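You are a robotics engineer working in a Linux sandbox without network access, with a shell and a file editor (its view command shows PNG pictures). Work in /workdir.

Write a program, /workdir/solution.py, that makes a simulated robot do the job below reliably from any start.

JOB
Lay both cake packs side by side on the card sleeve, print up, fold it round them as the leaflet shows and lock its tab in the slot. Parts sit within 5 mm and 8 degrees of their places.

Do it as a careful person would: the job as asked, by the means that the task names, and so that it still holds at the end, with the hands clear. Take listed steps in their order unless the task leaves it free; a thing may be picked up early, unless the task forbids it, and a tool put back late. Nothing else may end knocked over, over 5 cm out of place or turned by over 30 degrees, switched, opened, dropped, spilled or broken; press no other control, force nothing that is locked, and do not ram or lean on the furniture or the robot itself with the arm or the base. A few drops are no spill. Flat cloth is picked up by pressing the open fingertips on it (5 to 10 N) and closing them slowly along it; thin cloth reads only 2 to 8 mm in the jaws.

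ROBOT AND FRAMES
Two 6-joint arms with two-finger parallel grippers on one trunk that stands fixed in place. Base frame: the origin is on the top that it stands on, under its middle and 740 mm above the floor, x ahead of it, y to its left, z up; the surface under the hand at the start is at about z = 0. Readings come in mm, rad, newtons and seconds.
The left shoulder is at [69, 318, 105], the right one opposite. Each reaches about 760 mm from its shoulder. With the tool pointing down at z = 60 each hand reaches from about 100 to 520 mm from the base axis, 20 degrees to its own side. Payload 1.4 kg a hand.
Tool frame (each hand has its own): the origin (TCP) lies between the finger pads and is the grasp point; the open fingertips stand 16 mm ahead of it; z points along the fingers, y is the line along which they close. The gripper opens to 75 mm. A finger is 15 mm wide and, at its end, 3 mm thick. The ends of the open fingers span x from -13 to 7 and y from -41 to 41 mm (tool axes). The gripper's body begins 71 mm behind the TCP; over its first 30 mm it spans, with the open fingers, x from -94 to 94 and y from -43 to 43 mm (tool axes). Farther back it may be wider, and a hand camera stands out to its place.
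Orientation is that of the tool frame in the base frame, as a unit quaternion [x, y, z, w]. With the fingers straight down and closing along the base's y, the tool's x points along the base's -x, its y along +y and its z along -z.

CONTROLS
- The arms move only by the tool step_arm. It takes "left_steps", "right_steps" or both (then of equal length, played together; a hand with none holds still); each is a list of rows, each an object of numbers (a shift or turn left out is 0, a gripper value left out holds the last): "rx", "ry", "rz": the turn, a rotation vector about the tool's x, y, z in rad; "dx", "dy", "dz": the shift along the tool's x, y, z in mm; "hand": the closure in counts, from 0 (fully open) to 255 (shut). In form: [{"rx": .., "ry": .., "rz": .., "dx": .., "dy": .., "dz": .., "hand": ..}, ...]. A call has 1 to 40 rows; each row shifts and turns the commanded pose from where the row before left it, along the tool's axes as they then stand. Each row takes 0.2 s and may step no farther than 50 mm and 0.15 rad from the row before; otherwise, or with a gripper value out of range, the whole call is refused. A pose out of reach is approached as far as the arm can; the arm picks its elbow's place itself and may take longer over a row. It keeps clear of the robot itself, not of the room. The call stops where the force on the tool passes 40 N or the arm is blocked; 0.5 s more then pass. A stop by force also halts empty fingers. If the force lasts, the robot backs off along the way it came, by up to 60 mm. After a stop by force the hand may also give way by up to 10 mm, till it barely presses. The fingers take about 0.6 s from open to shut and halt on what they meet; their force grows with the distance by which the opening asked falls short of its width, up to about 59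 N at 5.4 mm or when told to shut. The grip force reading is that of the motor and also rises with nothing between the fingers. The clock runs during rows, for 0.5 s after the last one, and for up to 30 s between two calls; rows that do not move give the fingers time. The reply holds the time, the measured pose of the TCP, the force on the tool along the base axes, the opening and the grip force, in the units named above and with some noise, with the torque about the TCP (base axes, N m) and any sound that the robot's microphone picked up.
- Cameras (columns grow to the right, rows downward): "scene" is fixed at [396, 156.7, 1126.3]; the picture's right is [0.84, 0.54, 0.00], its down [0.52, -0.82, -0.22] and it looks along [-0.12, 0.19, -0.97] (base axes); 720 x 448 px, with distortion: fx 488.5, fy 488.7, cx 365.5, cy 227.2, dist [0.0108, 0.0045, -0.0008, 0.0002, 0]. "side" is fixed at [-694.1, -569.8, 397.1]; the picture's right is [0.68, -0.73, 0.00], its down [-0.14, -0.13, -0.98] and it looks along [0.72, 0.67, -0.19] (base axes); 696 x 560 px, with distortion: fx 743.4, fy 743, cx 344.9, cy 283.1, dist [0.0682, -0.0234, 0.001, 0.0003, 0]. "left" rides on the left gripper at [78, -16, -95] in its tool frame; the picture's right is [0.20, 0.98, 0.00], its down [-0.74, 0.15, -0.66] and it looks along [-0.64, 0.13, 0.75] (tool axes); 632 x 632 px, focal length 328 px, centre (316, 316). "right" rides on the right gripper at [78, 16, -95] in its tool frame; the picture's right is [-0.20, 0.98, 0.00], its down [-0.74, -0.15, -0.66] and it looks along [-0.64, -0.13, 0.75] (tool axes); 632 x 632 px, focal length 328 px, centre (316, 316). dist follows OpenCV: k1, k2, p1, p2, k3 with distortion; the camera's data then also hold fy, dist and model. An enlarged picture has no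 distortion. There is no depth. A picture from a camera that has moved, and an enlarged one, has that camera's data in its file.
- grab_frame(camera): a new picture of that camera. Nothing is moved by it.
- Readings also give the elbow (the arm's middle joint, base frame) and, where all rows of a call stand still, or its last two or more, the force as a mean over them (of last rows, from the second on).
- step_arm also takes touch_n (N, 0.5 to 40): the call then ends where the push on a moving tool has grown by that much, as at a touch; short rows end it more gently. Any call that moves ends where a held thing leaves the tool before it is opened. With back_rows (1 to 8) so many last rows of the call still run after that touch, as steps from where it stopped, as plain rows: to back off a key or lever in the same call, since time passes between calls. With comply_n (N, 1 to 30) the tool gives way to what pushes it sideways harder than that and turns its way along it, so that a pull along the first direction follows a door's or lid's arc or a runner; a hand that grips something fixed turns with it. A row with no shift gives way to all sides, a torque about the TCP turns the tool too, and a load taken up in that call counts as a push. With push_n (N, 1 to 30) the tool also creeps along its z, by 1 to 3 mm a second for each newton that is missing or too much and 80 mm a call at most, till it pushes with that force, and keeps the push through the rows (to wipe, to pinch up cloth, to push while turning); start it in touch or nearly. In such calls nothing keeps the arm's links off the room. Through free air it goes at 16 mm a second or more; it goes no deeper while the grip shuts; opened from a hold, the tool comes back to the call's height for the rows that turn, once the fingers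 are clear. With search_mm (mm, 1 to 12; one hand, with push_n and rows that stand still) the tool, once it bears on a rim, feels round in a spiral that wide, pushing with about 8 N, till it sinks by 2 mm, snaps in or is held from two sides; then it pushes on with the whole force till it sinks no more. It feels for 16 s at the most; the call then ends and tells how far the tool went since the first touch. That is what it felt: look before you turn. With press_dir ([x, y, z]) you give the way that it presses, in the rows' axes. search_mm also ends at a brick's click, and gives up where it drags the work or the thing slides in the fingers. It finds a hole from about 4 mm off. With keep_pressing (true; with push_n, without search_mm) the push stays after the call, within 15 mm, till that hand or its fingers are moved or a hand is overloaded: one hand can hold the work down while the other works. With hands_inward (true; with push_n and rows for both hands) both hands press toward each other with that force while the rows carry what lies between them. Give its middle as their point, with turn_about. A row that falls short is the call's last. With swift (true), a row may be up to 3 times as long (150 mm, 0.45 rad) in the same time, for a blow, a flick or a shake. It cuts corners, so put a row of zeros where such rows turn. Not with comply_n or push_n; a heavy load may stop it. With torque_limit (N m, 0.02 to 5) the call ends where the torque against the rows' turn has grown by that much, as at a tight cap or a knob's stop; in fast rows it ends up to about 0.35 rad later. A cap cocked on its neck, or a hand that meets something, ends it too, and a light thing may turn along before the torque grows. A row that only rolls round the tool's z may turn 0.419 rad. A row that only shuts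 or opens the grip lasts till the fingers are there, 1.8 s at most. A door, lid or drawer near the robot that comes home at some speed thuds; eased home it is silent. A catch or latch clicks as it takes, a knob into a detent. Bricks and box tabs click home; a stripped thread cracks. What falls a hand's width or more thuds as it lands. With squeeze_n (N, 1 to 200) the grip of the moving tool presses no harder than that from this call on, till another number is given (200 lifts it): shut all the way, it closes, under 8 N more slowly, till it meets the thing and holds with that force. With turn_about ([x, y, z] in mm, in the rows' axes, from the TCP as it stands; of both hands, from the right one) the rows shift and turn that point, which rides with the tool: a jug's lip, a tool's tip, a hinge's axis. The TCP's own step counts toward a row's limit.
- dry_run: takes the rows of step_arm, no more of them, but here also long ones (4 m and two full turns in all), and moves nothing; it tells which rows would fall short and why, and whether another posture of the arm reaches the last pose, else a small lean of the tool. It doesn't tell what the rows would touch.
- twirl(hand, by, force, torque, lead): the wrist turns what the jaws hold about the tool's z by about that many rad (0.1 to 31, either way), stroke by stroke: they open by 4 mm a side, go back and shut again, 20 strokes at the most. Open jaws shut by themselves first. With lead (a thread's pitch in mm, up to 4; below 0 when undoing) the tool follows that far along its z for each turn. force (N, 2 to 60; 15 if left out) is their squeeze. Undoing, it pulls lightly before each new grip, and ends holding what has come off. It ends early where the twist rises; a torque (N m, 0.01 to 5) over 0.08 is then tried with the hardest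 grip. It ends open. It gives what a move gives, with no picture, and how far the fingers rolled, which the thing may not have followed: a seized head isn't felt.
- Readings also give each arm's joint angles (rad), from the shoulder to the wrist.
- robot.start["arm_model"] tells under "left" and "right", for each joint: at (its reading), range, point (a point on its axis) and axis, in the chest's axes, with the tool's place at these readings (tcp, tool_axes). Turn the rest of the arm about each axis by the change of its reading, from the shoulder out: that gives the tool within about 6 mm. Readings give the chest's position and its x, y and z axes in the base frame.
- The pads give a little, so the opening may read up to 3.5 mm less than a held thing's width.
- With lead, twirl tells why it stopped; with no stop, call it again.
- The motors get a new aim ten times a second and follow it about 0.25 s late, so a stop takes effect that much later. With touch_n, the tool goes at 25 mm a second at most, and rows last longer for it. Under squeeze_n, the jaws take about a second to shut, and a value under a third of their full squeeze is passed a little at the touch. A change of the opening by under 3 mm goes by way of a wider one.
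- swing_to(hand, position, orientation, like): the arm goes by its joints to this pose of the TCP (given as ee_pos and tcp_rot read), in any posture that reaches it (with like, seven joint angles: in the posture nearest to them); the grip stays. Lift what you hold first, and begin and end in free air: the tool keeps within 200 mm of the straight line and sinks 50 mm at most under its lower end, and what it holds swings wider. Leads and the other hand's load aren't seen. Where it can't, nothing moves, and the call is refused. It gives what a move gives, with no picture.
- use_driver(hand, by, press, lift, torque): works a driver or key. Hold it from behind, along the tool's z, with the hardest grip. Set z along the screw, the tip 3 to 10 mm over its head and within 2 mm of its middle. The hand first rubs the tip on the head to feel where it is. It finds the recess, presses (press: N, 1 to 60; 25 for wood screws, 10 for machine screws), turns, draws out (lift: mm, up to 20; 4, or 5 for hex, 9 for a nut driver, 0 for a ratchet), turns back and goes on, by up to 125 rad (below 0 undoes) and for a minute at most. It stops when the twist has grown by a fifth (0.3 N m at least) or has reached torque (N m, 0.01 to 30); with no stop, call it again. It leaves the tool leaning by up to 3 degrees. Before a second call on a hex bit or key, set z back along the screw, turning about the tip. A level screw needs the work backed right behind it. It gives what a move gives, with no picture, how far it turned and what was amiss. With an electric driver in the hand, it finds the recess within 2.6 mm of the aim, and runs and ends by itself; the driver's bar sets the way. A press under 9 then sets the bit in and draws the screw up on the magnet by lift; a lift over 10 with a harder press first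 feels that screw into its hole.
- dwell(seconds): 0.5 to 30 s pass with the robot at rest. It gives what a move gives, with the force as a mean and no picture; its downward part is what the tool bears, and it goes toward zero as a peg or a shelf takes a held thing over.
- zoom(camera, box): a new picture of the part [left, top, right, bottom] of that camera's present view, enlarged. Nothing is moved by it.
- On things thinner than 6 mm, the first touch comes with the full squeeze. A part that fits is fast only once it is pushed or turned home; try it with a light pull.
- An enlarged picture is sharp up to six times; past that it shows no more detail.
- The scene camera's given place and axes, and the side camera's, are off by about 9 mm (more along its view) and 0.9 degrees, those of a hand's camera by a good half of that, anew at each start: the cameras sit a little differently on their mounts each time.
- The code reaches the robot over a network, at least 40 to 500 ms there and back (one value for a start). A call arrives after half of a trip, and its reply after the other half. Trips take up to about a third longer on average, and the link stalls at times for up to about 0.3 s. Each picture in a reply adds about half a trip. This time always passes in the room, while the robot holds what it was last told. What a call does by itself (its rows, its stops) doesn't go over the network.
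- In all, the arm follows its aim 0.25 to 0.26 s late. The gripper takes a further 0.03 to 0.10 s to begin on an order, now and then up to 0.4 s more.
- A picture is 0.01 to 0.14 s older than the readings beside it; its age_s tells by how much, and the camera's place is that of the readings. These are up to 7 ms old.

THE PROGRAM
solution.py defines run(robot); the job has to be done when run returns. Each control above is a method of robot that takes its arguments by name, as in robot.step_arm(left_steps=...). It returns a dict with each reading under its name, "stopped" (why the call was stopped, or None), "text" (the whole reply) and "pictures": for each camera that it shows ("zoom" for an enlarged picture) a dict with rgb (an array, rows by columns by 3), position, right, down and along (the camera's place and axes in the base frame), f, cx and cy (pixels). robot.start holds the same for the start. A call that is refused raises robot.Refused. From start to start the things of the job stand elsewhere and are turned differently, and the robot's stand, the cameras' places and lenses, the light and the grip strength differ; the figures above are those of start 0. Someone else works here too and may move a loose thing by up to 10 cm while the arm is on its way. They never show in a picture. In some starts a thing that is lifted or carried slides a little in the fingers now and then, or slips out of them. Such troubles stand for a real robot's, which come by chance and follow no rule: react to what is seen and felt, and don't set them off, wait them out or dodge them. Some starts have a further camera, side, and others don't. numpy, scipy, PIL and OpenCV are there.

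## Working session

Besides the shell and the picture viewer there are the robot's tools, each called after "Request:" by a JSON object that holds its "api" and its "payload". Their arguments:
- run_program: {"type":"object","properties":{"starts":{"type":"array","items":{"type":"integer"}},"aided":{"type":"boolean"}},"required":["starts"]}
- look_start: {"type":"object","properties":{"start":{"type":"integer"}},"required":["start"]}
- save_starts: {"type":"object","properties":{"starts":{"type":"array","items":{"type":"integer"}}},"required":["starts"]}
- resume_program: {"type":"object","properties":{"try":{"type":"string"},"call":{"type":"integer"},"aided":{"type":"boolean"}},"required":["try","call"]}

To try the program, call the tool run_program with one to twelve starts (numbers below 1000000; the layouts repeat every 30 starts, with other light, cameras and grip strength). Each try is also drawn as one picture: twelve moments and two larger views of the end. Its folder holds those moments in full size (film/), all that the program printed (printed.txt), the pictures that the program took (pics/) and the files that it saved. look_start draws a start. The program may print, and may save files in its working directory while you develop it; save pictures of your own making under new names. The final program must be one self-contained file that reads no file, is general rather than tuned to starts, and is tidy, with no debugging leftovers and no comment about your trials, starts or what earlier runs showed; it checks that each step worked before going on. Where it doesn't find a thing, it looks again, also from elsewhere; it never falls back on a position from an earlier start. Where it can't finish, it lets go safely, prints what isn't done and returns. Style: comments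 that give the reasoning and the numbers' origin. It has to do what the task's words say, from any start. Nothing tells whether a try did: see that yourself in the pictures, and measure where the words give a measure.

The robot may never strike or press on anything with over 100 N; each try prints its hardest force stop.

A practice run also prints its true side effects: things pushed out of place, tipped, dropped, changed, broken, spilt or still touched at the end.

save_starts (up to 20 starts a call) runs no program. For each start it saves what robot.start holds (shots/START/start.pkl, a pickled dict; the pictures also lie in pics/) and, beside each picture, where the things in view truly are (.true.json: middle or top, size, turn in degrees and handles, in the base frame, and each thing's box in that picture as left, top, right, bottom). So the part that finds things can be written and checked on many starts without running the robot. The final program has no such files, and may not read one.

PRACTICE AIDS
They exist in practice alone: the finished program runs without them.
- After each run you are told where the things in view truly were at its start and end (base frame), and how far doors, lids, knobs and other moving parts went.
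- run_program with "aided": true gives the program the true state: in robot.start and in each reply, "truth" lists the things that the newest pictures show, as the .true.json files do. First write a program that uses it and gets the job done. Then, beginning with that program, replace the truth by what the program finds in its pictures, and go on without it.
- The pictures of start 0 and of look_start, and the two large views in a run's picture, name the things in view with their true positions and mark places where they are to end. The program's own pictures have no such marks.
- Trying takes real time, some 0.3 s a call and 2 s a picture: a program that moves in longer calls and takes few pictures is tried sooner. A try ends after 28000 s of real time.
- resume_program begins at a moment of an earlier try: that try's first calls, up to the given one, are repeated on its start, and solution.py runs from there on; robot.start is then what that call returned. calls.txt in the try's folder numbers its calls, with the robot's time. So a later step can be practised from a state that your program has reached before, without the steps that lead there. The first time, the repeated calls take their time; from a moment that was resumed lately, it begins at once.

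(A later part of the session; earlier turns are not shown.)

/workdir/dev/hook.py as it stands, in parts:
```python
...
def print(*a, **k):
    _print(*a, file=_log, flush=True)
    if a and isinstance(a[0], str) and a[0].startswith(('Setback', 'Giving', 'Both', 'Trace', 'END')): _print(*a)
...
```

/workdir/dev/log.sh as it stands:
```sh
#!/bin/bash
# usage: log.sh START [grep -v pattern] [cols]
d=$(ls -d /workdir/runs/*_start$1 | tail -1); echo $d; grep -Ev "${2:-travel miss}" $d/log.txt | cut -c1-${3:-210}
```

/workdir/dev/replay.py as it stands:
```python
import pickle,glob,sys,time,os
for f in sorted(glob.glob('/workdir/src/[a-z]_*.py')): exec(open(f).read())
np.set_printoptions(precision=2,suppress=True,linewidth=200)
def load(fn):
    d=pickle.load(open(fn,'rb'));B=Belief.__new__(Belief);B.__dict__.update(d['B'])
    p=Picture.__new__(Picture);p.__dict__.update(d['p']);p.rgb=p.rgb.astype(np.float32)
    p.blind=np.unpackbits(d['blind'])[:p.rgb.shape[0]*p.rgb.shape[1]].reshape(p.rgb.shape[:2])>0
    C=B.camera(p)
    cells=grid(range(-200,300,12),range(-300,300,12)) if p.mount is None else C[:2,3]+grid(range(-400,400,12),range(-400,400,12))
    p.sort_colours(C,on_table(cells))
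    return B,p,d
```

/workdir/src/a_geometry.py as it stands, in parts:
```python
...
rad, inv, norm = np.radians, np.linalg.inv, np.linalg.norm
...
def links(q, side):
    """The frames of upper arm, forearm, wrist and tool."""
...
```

Request:
{"api": "run_program", "payload": {"starts": [29,0,5], "aided": true}}

```text
start 29: the program ran to its end; ended at 484 s after 219 calls; force stops 0; side effects: none; picture: runs/037_start29/film.png
truly, at the start (base frame, mm): card sleeve middle [228.0, 286.0, 1.0], turned -135.0 degrees; cake pack middle [390.0, 533.0, 20.0], turned 119.0 degrees; cake pack middle [517.0, 381.0, 20.0], turned 135.0 degrees; twin pack leaflet middle [391.0, 76.0, 133.0], turned -137.0 degrees; card sleeve side wall middle [170.0, 228.0, 1.0], turned to -0.0 degrees (shut 90.0, open 0.0)
truly, at the end (base frame, mm): card sleeve middle [392.0, 433.0, 1.0], turned 111.0 degrees; cake pack middle [396.0, 417.0, 22.0], turned -159.0 degrees; cake pack middle [378.0, 464.0, 22.0], turned -159.0 degrees; card sleeve tab wall middle [408.0, 392.0, 23.0], turned to 84.6 degrees (shut 90.0, open 0.0); card sleeve top panel middle [388.0, 444.0, 44.0], turned to 96.2 degrees (shut 90.0, open 0.0); card sleeve side wall middle [370.0, 491.0, 23.0], turned to 83.6 degrees (shut 90.0, open 0.0); twin pack leaflet middle [391.0, 76.0, 133.0], turned -137.0 degrees
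truly, parts that move: card sleeve side wall turns from 90 (shut) to 0 (open) degrees: -0 at the start, -0.1 to 92.9 on the way, 83.6 at the end; card sleeve top panel turns from 90 (shut) to 0 (open) degrees: -0 at the start, -0.1 to 96.2 on the way, 96.2 at the end; card sleeve tab wall turns from 90 (shut) to 0 (open) degrees: 20 at the start, 19.9 to 138.4 on the way, 84.6 at the end
Both packs are in the sleeve, and its tab is locked.
END 219 calls 550s T[392 433 111] f[84, 96, 85] P(-16.4,2.0,22/90) P(34.0,2.0,22/90) | B[397 426 111] f[83 97 84] P(-15.5,1.2,22/90) P(35.1,1.9,22/90)

start 0: the program ran to its end; ended at 452 s after 210 calls; force stops 0; side effects: none; picture: runs/037_start0/film.png
truly, at the start (base frame, mm): card sleeve middle [189.0, 221.0, 1.0], turned 62.0 degrees; cake pack middle [286.0, 492.0, 20.0], turned 146.0 degrees; cake pack middle [434.0, 553.0, 20.0], turned -165.0 degrees; card sleeve tab wall middle [297.0, 425.0, 8.0], turned to 20.0 degrees (shut 90.0, open 0.0); card sleeve top panel middle [263.0, 360.0, 1.0], turned to -0.0 degrees (shut 90.0, open 0.0); twin pack leaflet middle [430.0, 24.0, 133.0], turned -122.0 degrees; card sleeve side wall middle [228.0, 294.0, 1.0], turned to -0.0 degrees (shut 90.0, open 0.0)
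truly, at the end (base frame, mm): card sleeve middle [369.0, 371.0, 1.0], turned 109.0 degrees; cake pack middle [355.0, 403.0, 22.0], turned -161.0 degrees; cake pack middle [371.0, 355.0, 22.0], turned -161.0 degrees; twin pack leaflet middle [430.0, 24.0, 133.0], turned -122.0 degrees; card sleeve tab wall middle [315.0, 530.0, 111.0], turned to 70.1 degrees (shut 90.0, open 0.0); card sleeve top panel middle [324.0, 503.0, 54.0], turned to 22.9 degrees (shut 90.0, open 0.0); card sleeve side wall middle [343.0, 447.0, 9.0], turned to 21.5 degrees (shut 90.0, open 0.0)
truly, parts that move: card sleeve tab wall turns from 90 (shut) to 0 (open) degrees: 20 at the start, 20 to 139.7 on the way, 70.1 at the end; card sleeve top panel turns from 90 (shut) to 0 (open) degrees: -0 at the start, -0 to 55.5 on the way, 22.9 at the end; card sleeve side wall turns from 90 (shut) to 0 (open) degrees: -0 at the start, -0 to 81.9 on the way, 21.5 at the end
Setback: the arm was stopped (stopped in row 11 (left hand): the held thing left the tool; the commanded pose is now the measured one)
Setback: the tab cannot be made out
Setback: the sleeve is not to be found
Setback: the hand did not get there
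Setback: the hand did not get there
Setback: the hand did not get there
Setback: the hand did not get there
Giving up, as it kept going wrong. Not done: folding and locking.
END 210 calls 501s T[369 371 109] f[22, 23, 70] P(34.8,2.8,22/90) P(-15.8,3.3,22/90) | B[344 405 107] f[82 89 86] P(31.3,2.2,22/90) P(-18.8,2.5,22/90)

start 5: the program ran to its end; ended at 97 s after 35 calls; force stops 0; side effects: none; picture: runs/037_start5/film.png
truly, at the start (base frame, mm): card sleeve middle [158.0, -167.0, 1.0], turned -158.0 degrees; cake pack middle [213.0, -332.0, 20.0], turned 93.0 degrees; cake pack middle [-4.0, -537.0, 20.0], turned -65.0 degrees; card sleeve side wall middle [81.0, -197.0, 1.0], turned to -0.0 degrees (shut 90.0, open 0.0); card sleeve top panel middle [11.0, -225.0, 1.0], turned to -0.0 degrees (shut 90.0, open 0.0)
truly, at the end (base frame, mm): card sleeve middle [156.0, -164.0, 1.0], turned -158.0 degrees; cake pack middle [196.0, -242.0, 21.0], turned 125.0 degrees; cake pack middle [-4.0, -537.0, 20.0], turned -65.0 degrees; card sleeve side wall middle [80.0, -196.0, 1.0], turned to -0.0 degrees (shut 90.0, open 0.0); card sleeve top panel middle [10.0, -225.0, 1.0], turned to -0.0 degrees (shut 90.0, open 0.0); card sleeve tab wall middle [-57.0, -253.0, 8.0], turned to 20.0 degrees (shut 90.0, open 0.0); twin pack leaflet middle [-230.0, -227.0, 133.0], turned 107.0 degrees
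truly, parts that move: card sleeve side wall turns from 90 (shut) to 0 (open) degrees: -0 at the start, -0 to -0 on the way, -0 at the end; card sleeve top panel turns from 90 (shut) to 0 (open) degrees: -0 at the start, -0 to -0 on the way, -0 at the end; card sleeve tab wall turns from 90 (shut) to 0 (open) degrees: 20 at the start, 20 to 20 on the way, 20 at the end
Setback: the arm was stopped (stopped in row 19 (right hand): the held thing left the tool; the commanded pose is now the measured one)
Setback: the hand did not get there
Setback: the hand did not get there
Setback: the hand did not get there
Setback: the hand did not get there
Setback: the hand did not get there
Giving up, as it kept going wrong. Not done: making room for the fold, laying the packs on the sleeve, folding and locking.
END 35 calls 97s T[ 156 -164 -158] f[0, 0, 20] P(-7.9,87.3,21/103 tilt1) P(288.1,285.9,20/93) | B[ 159 -170 -158] f[ 0  0 20] P(-7.4,83.8,20/104) P(286.8,283.0,20/94)
```

```bash
cd /workdir; dev/log.sh 5 xxxx 230 | tail -42; cat runs/037_start5/calls.txt | tail -18
```

```text
        T[ 158 -167 -158] f[0, 0, 20] P(10.8,173.6,20/71) P(288.8,282.4,20/93)
12 travel miss 2.3 lag [ 9.   4.  -1.8 -0.4 -3.6  0.5] head [ 1  1 -1  1 -1 -1] err [ 7.9  0.6  5.6 -1.  -0.9  5.7]
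13 see hand [0, 1, 2] ok[0] no[] [181   0   0]/[181   0   0] 0.3s jump[ 0.3 -2.8 -0. ] B[ 159 -170 -158] f[ 0  0 20] P(11.5,172.8,20/71) P(286.5,282.6,20/94)
        T[ 158 -167 -158] f[0, 0, 20] P(10.8,173.6,20/71) P(288.8,282.4,20/93)
room leaflet [-132.1 -200.3] 108.0 edges [240. 728. 464. 496.] offsets [-0.6 -0.6 -0.6  1.6 -1.7  0.9] shift [ 2.6 -9.3 -0.7] true leaflet [-138.2 -198.9]
13 > bring_sleeve [47s]
plan [ 158.8 -170.3] -158.0 -> [ 153.7 -635.7] -165.0 room [-10.4  40. ] cam -1.0 len 666 aside [(0, array([121.4, -53.5,   0.5]))]
13 > pick_up [48s]
15 travel miss 0.8 lag [-3.3  1.2  1.4 -3.4 -1.1  0.6] head [-1  1  1 -1 -1  1] err [ 0.6 -0.6 -1.7  0.3  2.  -6.9]
16 see hand [0, 1, 2] ok[0, 1, 2] no[] [26 83 39]/[26 84 39] 0.3s jump[1.1 0.6 2.8] B[ 159 -170 -158] f[ 0  0 20] P(10.4,173.1,20/71) P(286.8,283.0,20/94)
        T[ 158 -167 -158] f[0, 0, 20] P(10.8,173.6,20/71) P(288.8,282.4,20/93)
17 settle 1.9 -> 1.9 in 0
18 settle 1.4 -> 1.4 in 0
20 < pick_up B[-14.8 181.3  46.4] A[ 31.7 165.3  46.5] w49.2 miss2.9 F[-0.6, 0.2, -0.6] T[ 158 -167 -158] f[0, 0, 20] P(10.3,174.9,43/71) P(288.8,282.4,20/93)
Setback: the arm was stopped (stopped in row 19 (right hand): the held thing left the tool; the commanded pose is now the measured one)
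21 > let_go [74s]
23 < let_go B[-13.5  15.9  68.6] A[17.8 36.6 69.4] w37.5 miss1.3 F[0.6, -0.8, -1.1] T[ 156 -164 -158] f[0, 0, 20] P(-7.9,87.3,21/103 tilt1) P(288.1,285.9,20/93)
24 travel miss 2.8 lag [-1.7 11.6 -2.1  1.6 10.4 -2.9] head [ 1 -1 -1 -1  1 -1] err [ 3135.2 -1079.6  -135.2 -2143.3   160.   3142.7]
25 see scene [1] ok[1] no[] [ 0 90  0]/[ 0 96  0] 0.2s jump[-0.  -0.1  0.1] B[ 159 -170 -158] f[ 0  0 20] P(-7.4,83.8,20/104) P(286.8,283.0,20/94)
        T[ 156 -164 -158] f[0, 0, 20] P(-7.9,87.3,21/103 tilt1) P(288.1,285.9,20/93)
26 travel miss 302.1 lag [ 2332.6   319.6   454.2 -1646.1    65.7  3370.4] head [-1  1  1  1 -1  1] err [ 2336.4   315.3   451.6 -1646.8    68.2  3366.1]
Setback: the hand did not get there
26 > let_go [86s]
27 < let_go B[ 67.5 -35.3 305.8] A[ 77.6 -81.4 364.1] w75.0 miss302.1 F[0.2, -0.8, 0.8] T[ 156 -164 -158] f[0, 0, 20] P(-7.9,87.3,21/103 tilt1) P(288.1,285.9,20/93)
28 travel miss 300.7 lag [ 2505.    445.    337.3 -1649.7   -92.1  3456.6] head [ 1  1 -1  1 -1  1] err [ 2502.3   441.1   343.  -1650.4   -89.6  3452.2]
Setback: the hand did not get there
28 > let_go [88s]
29 < let_go B[ 66.5 -34.8 304.5] A[ 75.9 -81.1 362.8] w75.0 miss300.7 F[0.0, -0.2, -1.2] T[ 156 -164 -158] f[0, 0, 20] P(-7.9,87.3,21/103 tilt1) P(288.1,285.9,20/93)
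30 travel miss 293.3 lag [ 2348.5   436.5   343.2 -1622.7    50.8  3381.9] head [ 1 -1  1  1 -1  1] err [ 2345.8   435.4   340.6 -1623.4    53.4  3377.5]
Setback: the hand did not get there
30 > let_go [91s]
31 < let_go B[ 68.7 -35.9 299.9] A[ 78.4 -82.6 357.7] w75.0 miss293.2 F[0.2, 0.2, 0.6] T[ 156 -164 -158] f[0, 0, 20] P(-7.9,87.3,21/103 tilt1) P(288.1,285.9,20/93)
32 travel miss 293.2 lag [ 2348.5   436.8   342.7 -1622.4    50.8  3381.9] head [ 1 -1  1  1 -1  1] err [ 2345.8   435.7   340.1 -1623.1    53.4  3377.5]
Setback: the hand did not get there
32 > let_go [93s]
33 < let_go B[ 68.7 -35.9 299.9] A[ 78.4 -82.6 357.7] w75.0 miss293.2 F[-0.2, -0.1, 0.4] T[ 156 -164 -158] f[0, 0, 20] P(-7.9,87.3,21/103 tilt1) P(288.1,285.9,20/93)
34 travel miss 293.2 lag [ 2348.5   436.8   342.7 -1622.4    50.8  3381.9] head [ 1 -1  1  1 -1  1] err [ 2345.8   435.7   340.1 -1623.1    53.4  3377.5]
Setback: the hand did not get there
Giving up, as it kept going wrong. Not done: making room for the fold, laying the packs on the sleeve, folding and locking.
34 > let_go [96s]
35 < let_go B[ 68.7 -35.9 299.8] A[ 78.4 -82.6 357.6] w75.0 miss293.1 F[0.5, 0.3, 1.2] T[ 156 -164 -158] f[0, 0, 20] P(-7.9,87.3,21/103 tilt1) P(288.1,285.9,20/93)
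END 35 calls 97s T[ 156 -164 -158] f[0, 0, 20] P(-7.9,87.3,21/103 tilt1) P(288.1,285.9,20/93) | B[ 159 -170 -158] f[ 0  0 20] P(-7.4,83.8,20/104) P(286.8,283.0,20/94)
18 62.4 s step_arm
19 65.3 s step_arm
20 66.9 s step_arm
21 72.8 s step_arm
22 74.1 s step_arm
23 75.3 s step_arm
24 81.4 s step_arm
25 81.6 s grab_frame
26 84.8 s step_arm
27 86.0 s step_arm
28 87.2 s step_arm
29 88.4 s step_arm
30 90.0 s step_arm
31 91.1 s step_arm
32 92.7 s step_arm
33 93.8 s step_arm
34 95.6 s step_arm
35 96.7 s step_arm
```

```bash
cd /workdir && dev/log.sh 0 "travel miss|^    |see hand" 250 | head -120
```

```text
/workdir/runs/037_start0
room leaflet [334.8  68.6] -122.0 edges [693.4  90.3 562.6 629.7] offsets [0. 0. 0. 0. 0. 0.] shift [0. 0. 0.] true leaflet [348.6  74.9]
room leaflet [334.8  68.6] -122.0 edges [693.4  90.3 562.6 629.7] offsets [0. 0. 0. 0. 0. 0.] shift [0. 0. 0.] true leaflet [348.6  74.9]
2 see scene [0] ok[0] no[] [381   0   0]/[384   0   0] 0.4s jump[-0.9 10.8  0. ] B[184 217  62] f[ 0  0 20] P(-277.6,61.5,20/118) P(-277.6,61.5,20/118)
2 see scene [1] ok[1] no[] [ 0 84  0]/[ 0 84  0] 0.1s jump[-2.  -1.6  0. ] B[184 220  62] f[ 0  0 20] P(282.3,41.0,20/85) P(-279.8,60.4,20/118)
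2 see scene [2] ok[2] no[] [ 0  0 96]/[ 0  0 96] 0.2s jump[ 1.3  6.5 -0. ] B[189 215  62] f[ 0  0 20] P(281.9,40.9,20/85) P(403.4,-59.1,20/133)
room leaflet [340.9  77.8] -121.0 edges [693.4  82.3 538.6 629.7] offsets [-0.5 -0.2 -0.6  3.1 -1.8  0.4] shift [-3.4 -4.1  1.8] true leaflet [348.6  74.9]
10 > bring_sleeve [38s]
plan [186.1 223. ] 62.0 -> [340.6 405.2] 105.0 room [-23.1  39.9] cam 1.0 len 292 aside [(0, array([458. , 414.1,   1.9]))]
10 > pick_up [39s]
13 settle 1.5 -> 1.5 in 0
14 settle 1.9 -> 1.9 in 0
16 < pick_up B[259.1  43.9  45.4] A[307.9  38.7  44.8] w49.1 miss5.0 F[-1.3, -1.9, -1.5] T[189 221  62] f[0, 0, 20] P(286.2,41.2,41/84) P(408.2,-60.5,20/133)
22 settle 1.4 -> 1.3 in 3
26 settle 1.4 -> 1.4 in 3
27 > release [77s]
29 < release B[ 274.9 -130.8   53.2] A[ 317.3 -176.3   53.2] w62.2 miss2.4 F[2.2, 1.1, -0.3] T[189 221  62] f[0, 0, 20] P(298.2,-151.8,20/44) P(408.2,-60.5,20/133)
plan [184.8 223.6] 62.0 -> [339.9 406.6] 106.0 room [-24.4  40. ] cam 1.0 len 293 aside []
30 > stroke [82s]
32 > press [93s]
33 settle 1.0 -> 1.0 in 0
34 < press sunk -0.1 B[117.6   1.4   2.1] A[192.6   1.3   1.7] w75.0 miss1.5 F[-1.2, -0.4, 7.3]
35 dbg stroke [127.3 -27.3  23.8] read [129.3 -32.   23.7] true [113.5 -32.5  22. ] B[117.7   1.4   3. ] A[192.5   1.3   3.3] w74.8 miss4.4 F[-2.1, -2.4, 6.3] T[271 306  84] f[0, 0, 20] P(126.5,-179.8,20/22) P(262.7,-136.3,20/111)
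38 < stroke B[95.  39.7 55.4] A[168.   24.2  47.3] w75.0 miss2.7 FNone T[272 307  84] f[0, 0, 20] P(125.4,-178.9,20/22) P(261.6,-135.4,20/111)
plan [265.7 310.3] 84.0 -> [340.  407.2] 106.0 room [-43.6  39.9] cam 1.0 len 153 aside []
38 > stroke [109s]
40 > press [113s]
42 settle 1.6 -> 0.7 in 1
43 < press sunk -0.9 B[56.3  0.2  1.2] A[131.3   0.2   1. ] w75.0 miss1.6 F[0.2, 1.3, 7.3]
44 dbg stroke [104.2 -63.5  22. ] read [104.6 -61.6  22. ] true [ 83.  -43.6  13. ] B[56.3  0.2  2.3] A[131.3   0.2   2.8] w75.0 miss2.6 F[-1.5, -1.7, 4.4] T[324 385  97] f[0, 0, 20] P(10.9,-141.4,20/9) P(153.3,-129.7,20/98)
47 < stroke B[59.9 15.  57.7] A[134.   26.3  56.2] w75.0 miss1.5 FNone T[324 385  97] f[0, 0, 20] P(10.9,-141.4,20/9) P(153.3,-129.7,20/98)
plan [317.7 388. ] 96.0 -> [339.7 406.6] 106.0 room [-61.2  39.9] cam 1.0 len 66 aside []
47 > stroke [131s]
49 > press [134s]
50 settle 1.5 -> 1.5 in 0
51 < press sunk -0.8 B[57.2  0.8  1.3] A[132.2   0.6   1. ] w75.0 miss1.3 F[0.6, -0.7, 5.8]
52 dbg stroke [ 15.9 -24.    9.2] read [ 15.3 -26.9   9.1] true [ 10.7 -11.4   2. ] B[57.2  0.8  1.9] A[132.2   0.7   1.6] w75.0 miss2.7 F[-1.1, -1.6, 5.1] T[334 397  99] f[0, 0, 20] P(-4.4,-129.9,20/7) P(138.4,-123.2,20/96)
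55 < stroke B[47.3 20.8 56. ] A[121.9  27.8  54.8] w75.0 miss1.5 FNone T[334 397  99] f[0, 0, 20] P(-4.4,-129.9,20/7) P(138.4,-123.2,20/96)
plan [327.9 400.2] 99.0 -> [340.  407.2] 106.0 room [-47.6  40. ] cam 1.0 len 33 aside []
55 > stroke [148s]
57 > press [152s]
61 settle 1.9 -> 1.1 in 3
62 < press sunk -1.0 B[ 7.1 -1.3  1.1] A[82.1 -1.8  0.9] w75.0 miss2.2 F[1.4, 1.4, 4.9]
63 dbg stroke [  5.  -13.1   6.7] read [  6.3 -10.6   6.2] true [ 3.7 -8.7  4. ] B[ 7.1 -1.3  1.3] A[82.1 -1.8  1.4] w75.0 miss1.8 F[-1.6, -1.3, 3.8] T[342 402 103] f[0, 0, 20] P(-16.5,-120.4,20/3) P(126.4,-123.6,20/92)
66 < stroke B[29.6 16.5 51.5] A[103.9  26.1  54.7] w75.0 miss3.2 FNone T[342 402 103] f[0, 0, 20] P(-16.5,-120.4,20/3) P(126.4,-123.6,20/92)
plan [335.7 404.6] 103.0 -> [340.  405.4] 105.0 room [ 5.1 39.8] cam 1.0 len 24 aside []
66 > stroke [164s]
68 > press [167s]
69 settle 1.2 -> 1.2 in 0
70 < press sunk -0.8 B[ 7.5 -1.   1.4] A[82.5 -0.9  1.1] w75.0 miss1.3 F[-1.1, -0.2, 6.5]
71 dbg stroke [-0.2 -4.4  2.4] read [-1.  -4.6  2. ] true [-0.4 -1.9  1. ] B[ 7.5 -1.   1.4] A[82.5 -0.9  1. ] w75.0 miss2.0 F[-3.7, -0.1, 4.7] T[344 402 104] f[0, 0, 20] P(-18.1,-118.1,20/2) P(124.7,-123.9,20/91)
74 < stroke B[30.1 19.2 49.6] A[104.7  25.9  52.6] w75.0 miss2.4 FNone T[345 402 104] f[0, 0, 20] P(-17.9,-117.2,20/2) P(125.0,-122.9,20/91)
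plan [338.5 404.4] 104.0 -> [340.1 406.7] 106.0 room [25.4 40. ] cam 1.0 len 23 aside []
74 < bring_sleeve B[30.1 19.2 49.6] A[104.7  25.9  52.6] w75.0 miss2.4 FNone T[345 402 104] f[0, 0, 20] P(-17.9,-117.2,20/2) P(125.0,-122.9,20/91)
74 > lay_packs [179s]
74 > pick_up [179s]
81 settle 5.9 -> 2.4 in 2
82 settle 2.3 -> 2.3 in 0
84 < pick_up B[ -82.5 -137.6   46.3] A[ -81.5 -186.7   46.2] w49.1 miss4.3 F[-2.3, -0.2, -1.3] T[345 402 104] f[0, 0, 20] P(-78.5,-161.8,39/2) P(125.0,-122.9,20/91)
88 settle 3.3 -> 0.5 in 1
92 settle 4.3 -> 1.6 in 3
93 > release [220s]
95 < release B[ 4.8 -1.5 62.5] A[67.  -0.9 62.6] w62.2 miss0.6 F[-1.5, -0.7, 0.0] T[345 402 104] f[0, 0, 20] P(36.9,3.2,22/91) P(125.0,-122.9,20/91)
96 > pick_up [225s]
99 settle 2.0 -> 2.0 in 0
100 settle 2.5 -> 2.5 in 0
102 < pick_up B[  99.4 -123.5   44.4] A[ 148.5 -123.1   44.3] w49.1 miss4.9 F[0.0, -1.0, -1.9] T[345 402 104] f[0, 0, 20] P(36.9,3.2,22/91) P(126.7,-120.2,40/91 tilt1)
Setback: the arm was stopped (stopped in row 11 (left hand): the held thing left the tool; the commanded pose is now the measured one)
103 > let_go [239s]
105 < let_go B[ -52.9 -112.8   70. ] A[ -13.4 -108.    63.2] w40.3 miss3.2 F[-0.1, -0.8, -1.1] T[345 402 104] f[0, 0, 20] P(36.9,3.2,22/91) P(38.2,-144.5,20/101)
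107 see scene [2] ok[2] no[] [ 0  0 84]/[ 0  0 84] 0.2s jump[ 0. -0. -0.] B[338 404 104] f[ 0  0 19] P(36.3,2.3,22/91) P(36.5,-144.3,20/101)
109 > lay_packs [255s]
109 > pick_up [255s]
113 settle 3.5 -> 2.2 in 1
114 settle 1.8 -> 1.8 in 0
116 < pick_up B[   9.7 -149.9   43.3] A[  58.  -140.8   43.1] w49.1 miss6.7 F[2.5, 1.7, -0.8] T[345 402 104] f[0, 0, 20] P(36.9,3.2,22/91) P(35.3,-143.8,39/101 tilt1)
120 settle 3.2 -> 0.8 in 1
124 settle 1.6 -> 1.5 in 3
125 > release [282s]
127 < release B[-49.8   0.7  53.5] A[ 4.4  1.1 53.1] w54.2 miss2.5 F[-0.4, 0.6, -0.8] T[345 402 104] f[0, 0, 20] P(36.9,3.2,22/91) P(-21.1,2.2,22/91)
128 < lay_packs B[-49.9   1.   53.9] A[ 4.3  1.2 53.5] w54.2 miss2.5 FNone T[345 402 104] f[0, 0, 20] P(36.9,3.2,22/91) P(-21.1,2.2,22/91)
128 > lock [287s]
128 > snug_packs [287s]
129 > press [290s]
130 settle 0.3 -> 0.3 in 0
131 < press sunk 0.8 B[-30.1  -0.1  42.9] A[44.9 -0.5 42.8] w75.0 miss1.1 F[0.2, 0.8, 5.6]
135 < snug_packs B[-2.  16.1 65.6] A[71.8 29.  69. ] w75.0 miss2.5 FNone T[345 402 104] f[0, 0, 20] P(34.9,3.7,22/91) P(-18.9,2.7,22/90)
135 > crease [300s]
138 settle 3.2 -> 1.1 in 1
142 settle 2.0 -> 1.6 in 3
159 > see_folds [363s]
161 < see_folds B[38.4 46.3 66.3] A[ 70.3 -10.7 103.1] w75.0 miss3.9 FNone T[351 401 107] f[38, 24, 66] P(34.4,3.1,22/90) P(-15.9,2.8,22/90)
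161 < crease B[38.4 46.3 66.3] A[ 70.3 -10.7 103.1] w75.0 miss3.9 FNone T[351 401 107] f[38, 24, 66] P(34.4,3.1,22/90) P(-15.9,2.8,22/90)
164 settle 1.1 -> 1.1 in 0
169 > tuck_in [391s]
Setback: the tab cannot be made out
170 > let_go [394s]
172 < let_go B[-53.3   0.8  56.5] A[-3.   0.9 82.3] w56.5 miss1.8 F[0.5, 0.0, -0.7] T[351 401 107] f[21, 17, 68] P(34.4,3.1,22/90) P(-15.9,2.8,22/90)
Setback: the sleeve is not to be found
192 > let_go [462s]
193 < let_go B[58.6 49.8 86.2] A[130.1  29.1  85.2] w74.5 miss2.8 F[0.1, -0.4, 0.6] T[351 401 107] f[21, 17, 68] P(34.4,3.1,22/90) P(-15.9,2.8,22/90)
Setback: the hand did not get there
203 > let_go [495s]
204 < let_go B[ 59.2 125.  411.8] A[ 88.9 164.6 356.1] w74.5 miss323.2 F[0.1, 0.3, -0.5] T[369 371 109] f[22, 23, 70] P(34.8,2.8,22/90) P(-15.8,3.3,22/90)
Setback: the hand did not get there
205 > let_go [497s]
206 < let_go B[ 74.4 126.4 435.2] A[106.2 174.7 388.2] w74.5 miss358.5 F[-0.5, -0.4, -0.3] T[369 371 109] f[22, 23, 70] P(34.8,2.8,22/90) P(-15.8,3.3,22/90)
Setback: the hand did not get there
207 > let_go [499s]
208 < let_go B[ 74.5 126.4 435.2] A[106.2 174.7 388.2] w74.5 miss358.5 F[-0.8, -0.6, -1.0] T[369 371 109] f[22, 23, 70] P(34.8,2.8,22/90) P(-15.8,3.3,22/90)
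Setback: the hand did not get there
Giving up, as it kept going wrong. Not done: folding and locking.
209 > let_go [501s]
210 < let_go B[ 74.5 126.4 435.2] A[106.2 174.7 388.2] w74.5 miss358.5 F[0.0, -0.9, 0.3] T[369 371 109] f[22, 23, 70] P(34.8,2.8,22/90) P(-15.8,3.3,22/90)
END 210 calls 501s T[369 371 109] f[22, 23, 70] P(34.8,2.8,22/90) P(-15.8,3.3,22/90) | B[344 405 107] f[82 89 86] P(31.3,2.2,22/90) P(-18.8,2.5,22/90)
```

```bash
cd /workdir && dev/log.sh 29 "travel miss|^     |see hand" 250 | grep -E "dbg|plan|tuck|lock"
```

```text
plan [231.4 280.4] -135.0 -> [439.8 502.2] 120.0 room [-116.9   32.5] cam 1.0 len 625 aside [(0, array([231.2, 134.7,   0.8]))]
plan [231.7 280.4] -135.0 -> [388.1 424. ] 106.0 room [-116.6   40. ] cam 1.0 len 569 aside []
38 dbg stroke [-141.1    6.6  -15.5] read [-77.   -4.1 -14.1] true [-53.    4.9   1. ] B[-43.3  -1.4  -0.8] A[27.7 -0.8 17.9] w73.4 miss69.5 F[-6.1, -11.0, 19.5] T[ 269  320 -134] f[0, 0, 20] P(160.1,97.6,20/0) P(-215.0,199.7,20/90)
plan [273.1 315.2] -134.0 -> [388.1 424. ] 106.0 room [-61.  40.] cam 1.0 len 496 aside []
49 dbg stroke [-117.7    4.8  -27.2] read [-73.6  -0.1 -26.2] true [-53.    4.5  -7. ] B[-47.2   2.3  -0.1] A[26.2  2.1 10.8] w74.2 miss45.3 F[-8.9, -6.1, 10.4] T[ 308  355 -141] f[0, 0, 20] P(199.4,119.1,20/7) P(-185.4,174.6,20/97)
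plan [313.8 349.1] -142.0 -> [388.1 424. ] 106.0 room [-11.9  40. ] cam 1.0 len 451 aside []
58 dbg stroke [-75.1  -1.  -30.9] read [-75.1  -1.2 -29.9] true [-73.8 -14.9 -15. ] B[58.1  0.4  1.6] A[133.    0.    1.5] w74.9 miss2.1 F[-0.5, -2.0, 5.1] T[ 356  413 -156] f[0, 0, 20] P(229.2,200.1,20/22) P(-156.9,154.1,20/112)
plan [360.7 407.5] -156.0 -> [388.1 424. ] 106.0 room [-169.4   40. ] cam 1.0 len 359 aside []
67 dbg stroke [-30.5  26.8 -46.5] read [-25.1  33.7 -45.8] true [-47.5  -8.4 -21. ] B[61.  -1.5  1.5] A[135.9  -1.5   1.1] w74.9 miss8.0 F[-1.8, -3.2, 6.5] T[ 396  440 -177] f[0, 0, 20] P(183.6,293.8,20/43) P(-160.3,112.5,20/133)
plan [400.6 431.3] -178.0 -> [388.1 424. ] 106.0 room [-115.9   40. ] cam 1.0 len 253 aside []
75 dbg stroke [  6.5  28.1 -52.6] read [ 13.8  36.  -51.7] true [ -9.6   7.5 -31. ] B[59.  -0.9  1.4] A[133.9  -0.6   1.3] w74.9 miss12.5 F[-2.6, -2.4, 6.8] T[406 433 152] f[0, 0, 20] P(18.2,344.9,20/74) P(-183.3,12.4,20/164)
plan [409.5 425. ] 151.0 -> [388.1 424. ] 106.0 room [-103.5   40. ] cam 1.0 len 146 aside []
83 dbg stroke [ 18.2  11.3 -45.1] read [ 21.3  18.8 -44.3] true [  0.7  -9.8 -25. ] B[58.6 -0.2  1.7] A[133.5   0.1   1.4] w74.9 miss10.5 F[-2.8, -2.7, 5.9] T[410 442 127] f[0, 0, 20] P(-134.1,328.9,20/99) P(-176.1,-57.6,20/9)
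plan [414.6 435.8] 127.0 -> [388.1 424. ] 106.0 room [-18.  40.] cam 1.0 len 62 aside []
94 dbg stroke [  6.3  28.2 -20.9] read [  3.2  37.2 -19.2] true [-1.2 -1.6 -2. ] B[56.7 -0.2  3.1] A[131.6  -0.5   0.8] w74.9 miss13.1 F[-3.6, -2.9, 7.6] T[412 442 125] f[0, 0, 20] P(-144.3,325.7,20/101) P(-172.9,-62.1,20/11)
plan [416.7 435.6] 125.0 -> [388.1 424. ] 106.0 room [-11.  40.] cam 1.0 len 56 aside []
103 dbg stroke [  6.6  30.1 -18.8] read [  6.9  37.6 -18.3] true [-0.1  8.6 -5. ] B[57.7  0.7  1.7] A[132.6   1.1   1.2] w74.9 miss9.9 F[0.2, -1.5, 5.7] T[405 438 120] f[0, 0, 20] P(-172.2,303.8,20/106) P(-166.8,-85.0,20/16)
plan [408.8 432.1] 120.0 -> [388.1 424. ] 106.0 room [-28.4  40. ] cam 1.0 len 50 aside []
111 dbg stroke [  3.1  22.  -13.8] read [  4.6  27.3 -12.7] true [ 0.8  5.3 -3. ] B[57.5 -0.2  1.5] A[132.4  -0.2   1.3] w74.9 miss8.1 F[1.2, -1.3, 6.9] T[400 437 117] f[0, 0, 20] P(-189.2,289.5,20/109) P(-163.5,-98.5,20/19)
plan [404.1 430.2] 117.0 -> [388.1 424. ] 106.0 room [-14.8  40. ] cam 1.0 len 54 aside []
120 dbg stroke [  1.6  17.1 -11. ] read [  4.   21.3 -10.3] true [ 0.9  6.3 -3. ] B[57.1 -0.8  1.1] A[132.   -0.5   1. ] w74.9 miss6.2 F[0.0, -0.7, 5.2] T[394 435 114] f[0, 0, 20] P(-204.7,272.9,20/112) P(-158.8,-113.2,20/22)
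plan [398.1 428.8] 113.0 -> [388.1 424. ] 106.0 room [ 3.7 40. ] cam 1.0 len 62 aside []
128 dbg stroke [-0.5 11.  -7.6] read [ 1.8 11.8 -6.6] true [ 1.8  9.  -5. ] B[57.6  0.6  0.9] A[132.5   1.    1.1] w74.9 miss5.1 F[2.3, 1.3, 8.2] T[385 433 109] f[0, 0, 20] P(-228.8,244.8,20/117) P(-149.3,-135.8,20/27)
plan [389.4 426.5] 109.0 -> [388.1 424. ] 106.0 room [29.2 40. ] cam 1.0 len 29 aside []
165 > lock [408s]
209 > tuck_in [526s]
210 dbg tab [-49.2  17.4 -46.5] true [-48.7  16.8] B[-47.4  -2.4  38.5] A[-4.6 -1.3 60. ] w47.9 miss4.1 FNone T[393 431 110] f[83, 89, 86] P(-17.7,1.1,22/90) P(32.6,2.0,22/90)
212 dbg tab [-48.3   5.9 -46.5] true [-47.9   5.3] B[-48.   -1.6  31.5] A[-6.9 -1.  52.3] w46.1 miss3.9 FNone T[393 432 111] f[84, 94, 84] P(-15.4,1.6,22/91) P(35.3,2.5,22/90)
214 dbg tab [-46.2   1.6 -46.5] true [-45.8   1.1] B[-46.9  -0.6  29.6] A[-7.2  0.  50.1] w44.6 miss3.2 FNone T[392 433 111] f[84, 96, 85] P(-16.4,2.0,22/90) P(34.0,2.0,22/90)
214 < tuck_in B[-46.9  -0.6  29.6] A[-7.2  0.  50.1] w44.6 miss3.2 FNone T[392 433 111] f[84, 96, 85] P(-16.4,2.0,22/90) P(34.0,2.0,22/90)
219 < lock B[-168.9   -3.6  131.9] A[-97.2 -22.3 138.8] w74.5 miss0.9 F[-0.1, 0.2, -1.9] T[392 433 111] f[84, 96, 85] P(-16.4,2.0,22/90) P(34.0,2.0,22/90)
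Both packs are in the sleeve, and its tab is locked.
```

```bash
cd /workdir && cat > dev/t_k.py <<'EOF'
exec(open('/workdir/dev/replay.py').read())
for d in sys.argv[1:]:
    L,F=pickle.load(open(d+'/lag.pkl','rb'))
    rows=[]
    for n,side,q,aim,f,t in F:
        lag=aim-q
        if not np.abs(lag).max()<0.3: continue
        T=links(q+np.r_[np.zeros((1,6)),1e-4*np.eye(6)],side)[-1]
        Jv=(T[1:,:3,3]-T[0,:3,3])/1e-4/1000
        Jw=Rotation.from_matrix(T[1:,:3,:3]@T[0,:3,:3].T).as_rotvec()/1e-4
        rows.append(np.r_[lag,-(Jv@f+Jw@t),np.linalg.norm(f)])
    R=np.array(rows)
    print(d,len(R))
    for j in range(6):
        x,y=R[:,j],R[:,6+j];k=np.polyfit(x,y,1);print(j,'K %.1f c %.3f res %.3f  sd lag %.1f'%(k[0],k[1],np.std(y-np.polyval(k,x)),x.std()*1e3))
EOF
python3 dev/t_k.py runs/037_start29 runs/037_start0; grep -A22 "161 < crease" runs/037_start0/log.txt | cut -c1-200; ls runs/037_start0/film
```

```text
runs/037_start29 176
0 K 28.4 c 0.036 res 0.267  sd lag 4.9
1 K 52.9 c -0.083 res 0.512  sd lag 11.5
2 K 49.6 c 0.278 res 0.573  sd lag 10.1
3 K 9.8 c -0.032 res 0.326  sd lag 28.6
4 K 9.3 c -0.027 res 0.108  sd lag 12.0
5 K 4.9 c 0.008 res 0.058  sd lag 9.6
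runs/037_start0 155
0 K 6.5 c 0.041 res 0.248  sd lag 5.3
1 K 29.7 c 0.132 res 0.370  sd lag 9.4
2 K 27.0 c -0.008 res 0.478  sd lag 8.9
3 K 5.9 c 0.004 res 0.327  sd lag 14.7
4 K 4.0 c -0.027 res 0.105  sd lag 8.2
5 K 1.5 c 0.012 res 0.058  sd lag 6.1
161 < crease B[38.4 46.3 66.3] A[ 70.3 -10.7 103.1] w75.0 miss3.9 FNone T[351 401 107] f[38, 24, 66] P(34.4,3.1,22/90) P(-15.9,2.8,22/90)
162 travel miss 2.8 lag [-4.9 -3.4 -4.6 11.5  9.9 -1.3] head [-1  1 -1  1  1  1] err [-4.7 -3.1 -2.9  7.7  4.6 -4.7]
164 settle 1.1 -> 1.1 in 0
169 > tuck_in [391s]
170 see hand [0, 1, 2] ok[1, 2] no[0] [ 0 31 26]/[ 0 31 27] 1.2s jump[-0.8  1.2  1.2] B[344 404 107] f[82 89 86] P(30.9,2.1,22/90) P(-18.8,2.6,22/90)
        T[351 401 107] f[21, 17, 68] P(34.4,3.1,22/90) P(-15.9,2.8,22/90)
Setback: the tab cannot be made out
170 > let_go [394s]
172 < let_go B[-53.3   0.8  56.5] A[-3.   0.9 82.3] w56.5 miss1.8 F[0.5, 0.0, -0.7] T[351 401 107] f[21, 17, 68] P(34.4,3.1,22/90) P(-15.9,2.8,22/90)
173 travel miss 0.9 lag [ 1.7  2.6 -2.9  4.   0.8 -5.2] head [-1  1 -1  1 -1 -1] err [ 2.2  1.2 -1.4 -1.1  4.1 -0.7]
174 see hand [0, 1, 2] ok[1, 2] no[0] [ 0 33 23]/[ 0 33 24] 1.1s jump[-0.9  0.3  0.1] B[344 405 107] f[82 89 86] P(31.6,1.8,22/90) P(-18.5,2.3,22/90)
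        T[351 401 107] f[21, 17, 68] P(34.4,3.1,22/90) P(-15.9,2.8,22/90)
175 travel miss 0.9 lag [ 2.8 -3.4 -0.8 10.9  0.7 -2.5] head [-1 -1  1  1 -1 -1] err [ 3.1  3.1 -4.5  6.6  3.7  2.1]
176 see hand [0, 1, 2] ok[1] no[0] [ 0 52  5]/[ 0 53  8] 0.8s jump[ 0.8 -0.2  0.2] B[344 405 107] f[82 89 86] P(31.3,2.2,22/90) P(-18.8,2.5,22/90)
        T[351 401 107] f[21, 17, 68] P(34.4,3.1,22/90) P(-15.9,2.8,22/90)
177 travel miss 3.6 lag [-40.8  10.1 -11.3   9.6  49.6  -2.8] head [-1 -1 -1 -1  1  1] err [-3182.2  -381.5   -57.5 -2708.1  1239.4 -3147.5]
179 travel miss 1.1 lag [ 5.3  2.9  3.2  4.9  2.1 -0.1] head [ 1  1  1  1 -1  1] err [ 1.8 -1.2 -0.6 -0.1  4.9 -2.8]
181 travel miss 4.7 lag [  0.7   9.4 -14.5  14.5  -0.1   0.4] head [-1 -1 -1 -1  1  1] err [-3138.5 -1107.7  -150.2 -2759.    327.1 -3143.7]
183 travel miss 1.2 lag [6.7 3.5 0.4 9.6 7.9 7.3] head [1 1 1 1 1 1] err [ 3.1  2.7 -3.   5.8  0.1  4.8]
185 travel miss 2.3 lag [-0.3  6.4 -7.3  4.4  3.7 -3.3] head [-1 -1 -1  1 -1  1] err [-3139.7  -927.5  -133.5 -1975.1   288.1  3135.6]
187 travel miss 4.0 lag [ 7.4 -4.3 -1.9  7.2  2.1  4.4] head [ 1  1  1 -1 -1  1] err [ 3.5 -9.3 -6.1  6.8  4.3  2. ]
189 travel miss 4.2 lag [-0.4  5.7 -3.7  7.  -0.  -5.3] head [-1 -1 -1 -1  1 -1] err [-3139.8 -1043.5  -129.3 -2815.2    57.3  3140.7]
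191 travel miss 2.7 lag [-12.5  -0.   -3.4  22.6  -4.7 -19.8] head [-1  1  1 -1 -1  1] err [-10.5  -5.2  -5.8  21.6  -2.8 -22.3]
00_0s.png
01_25s.png
02_60s.png
03_82s.png
04_117s.png
05_146s.png
06_191s.png
07_227s.png
08_285s.png
09_335s.png
10_382s.png
11_452s.png
```

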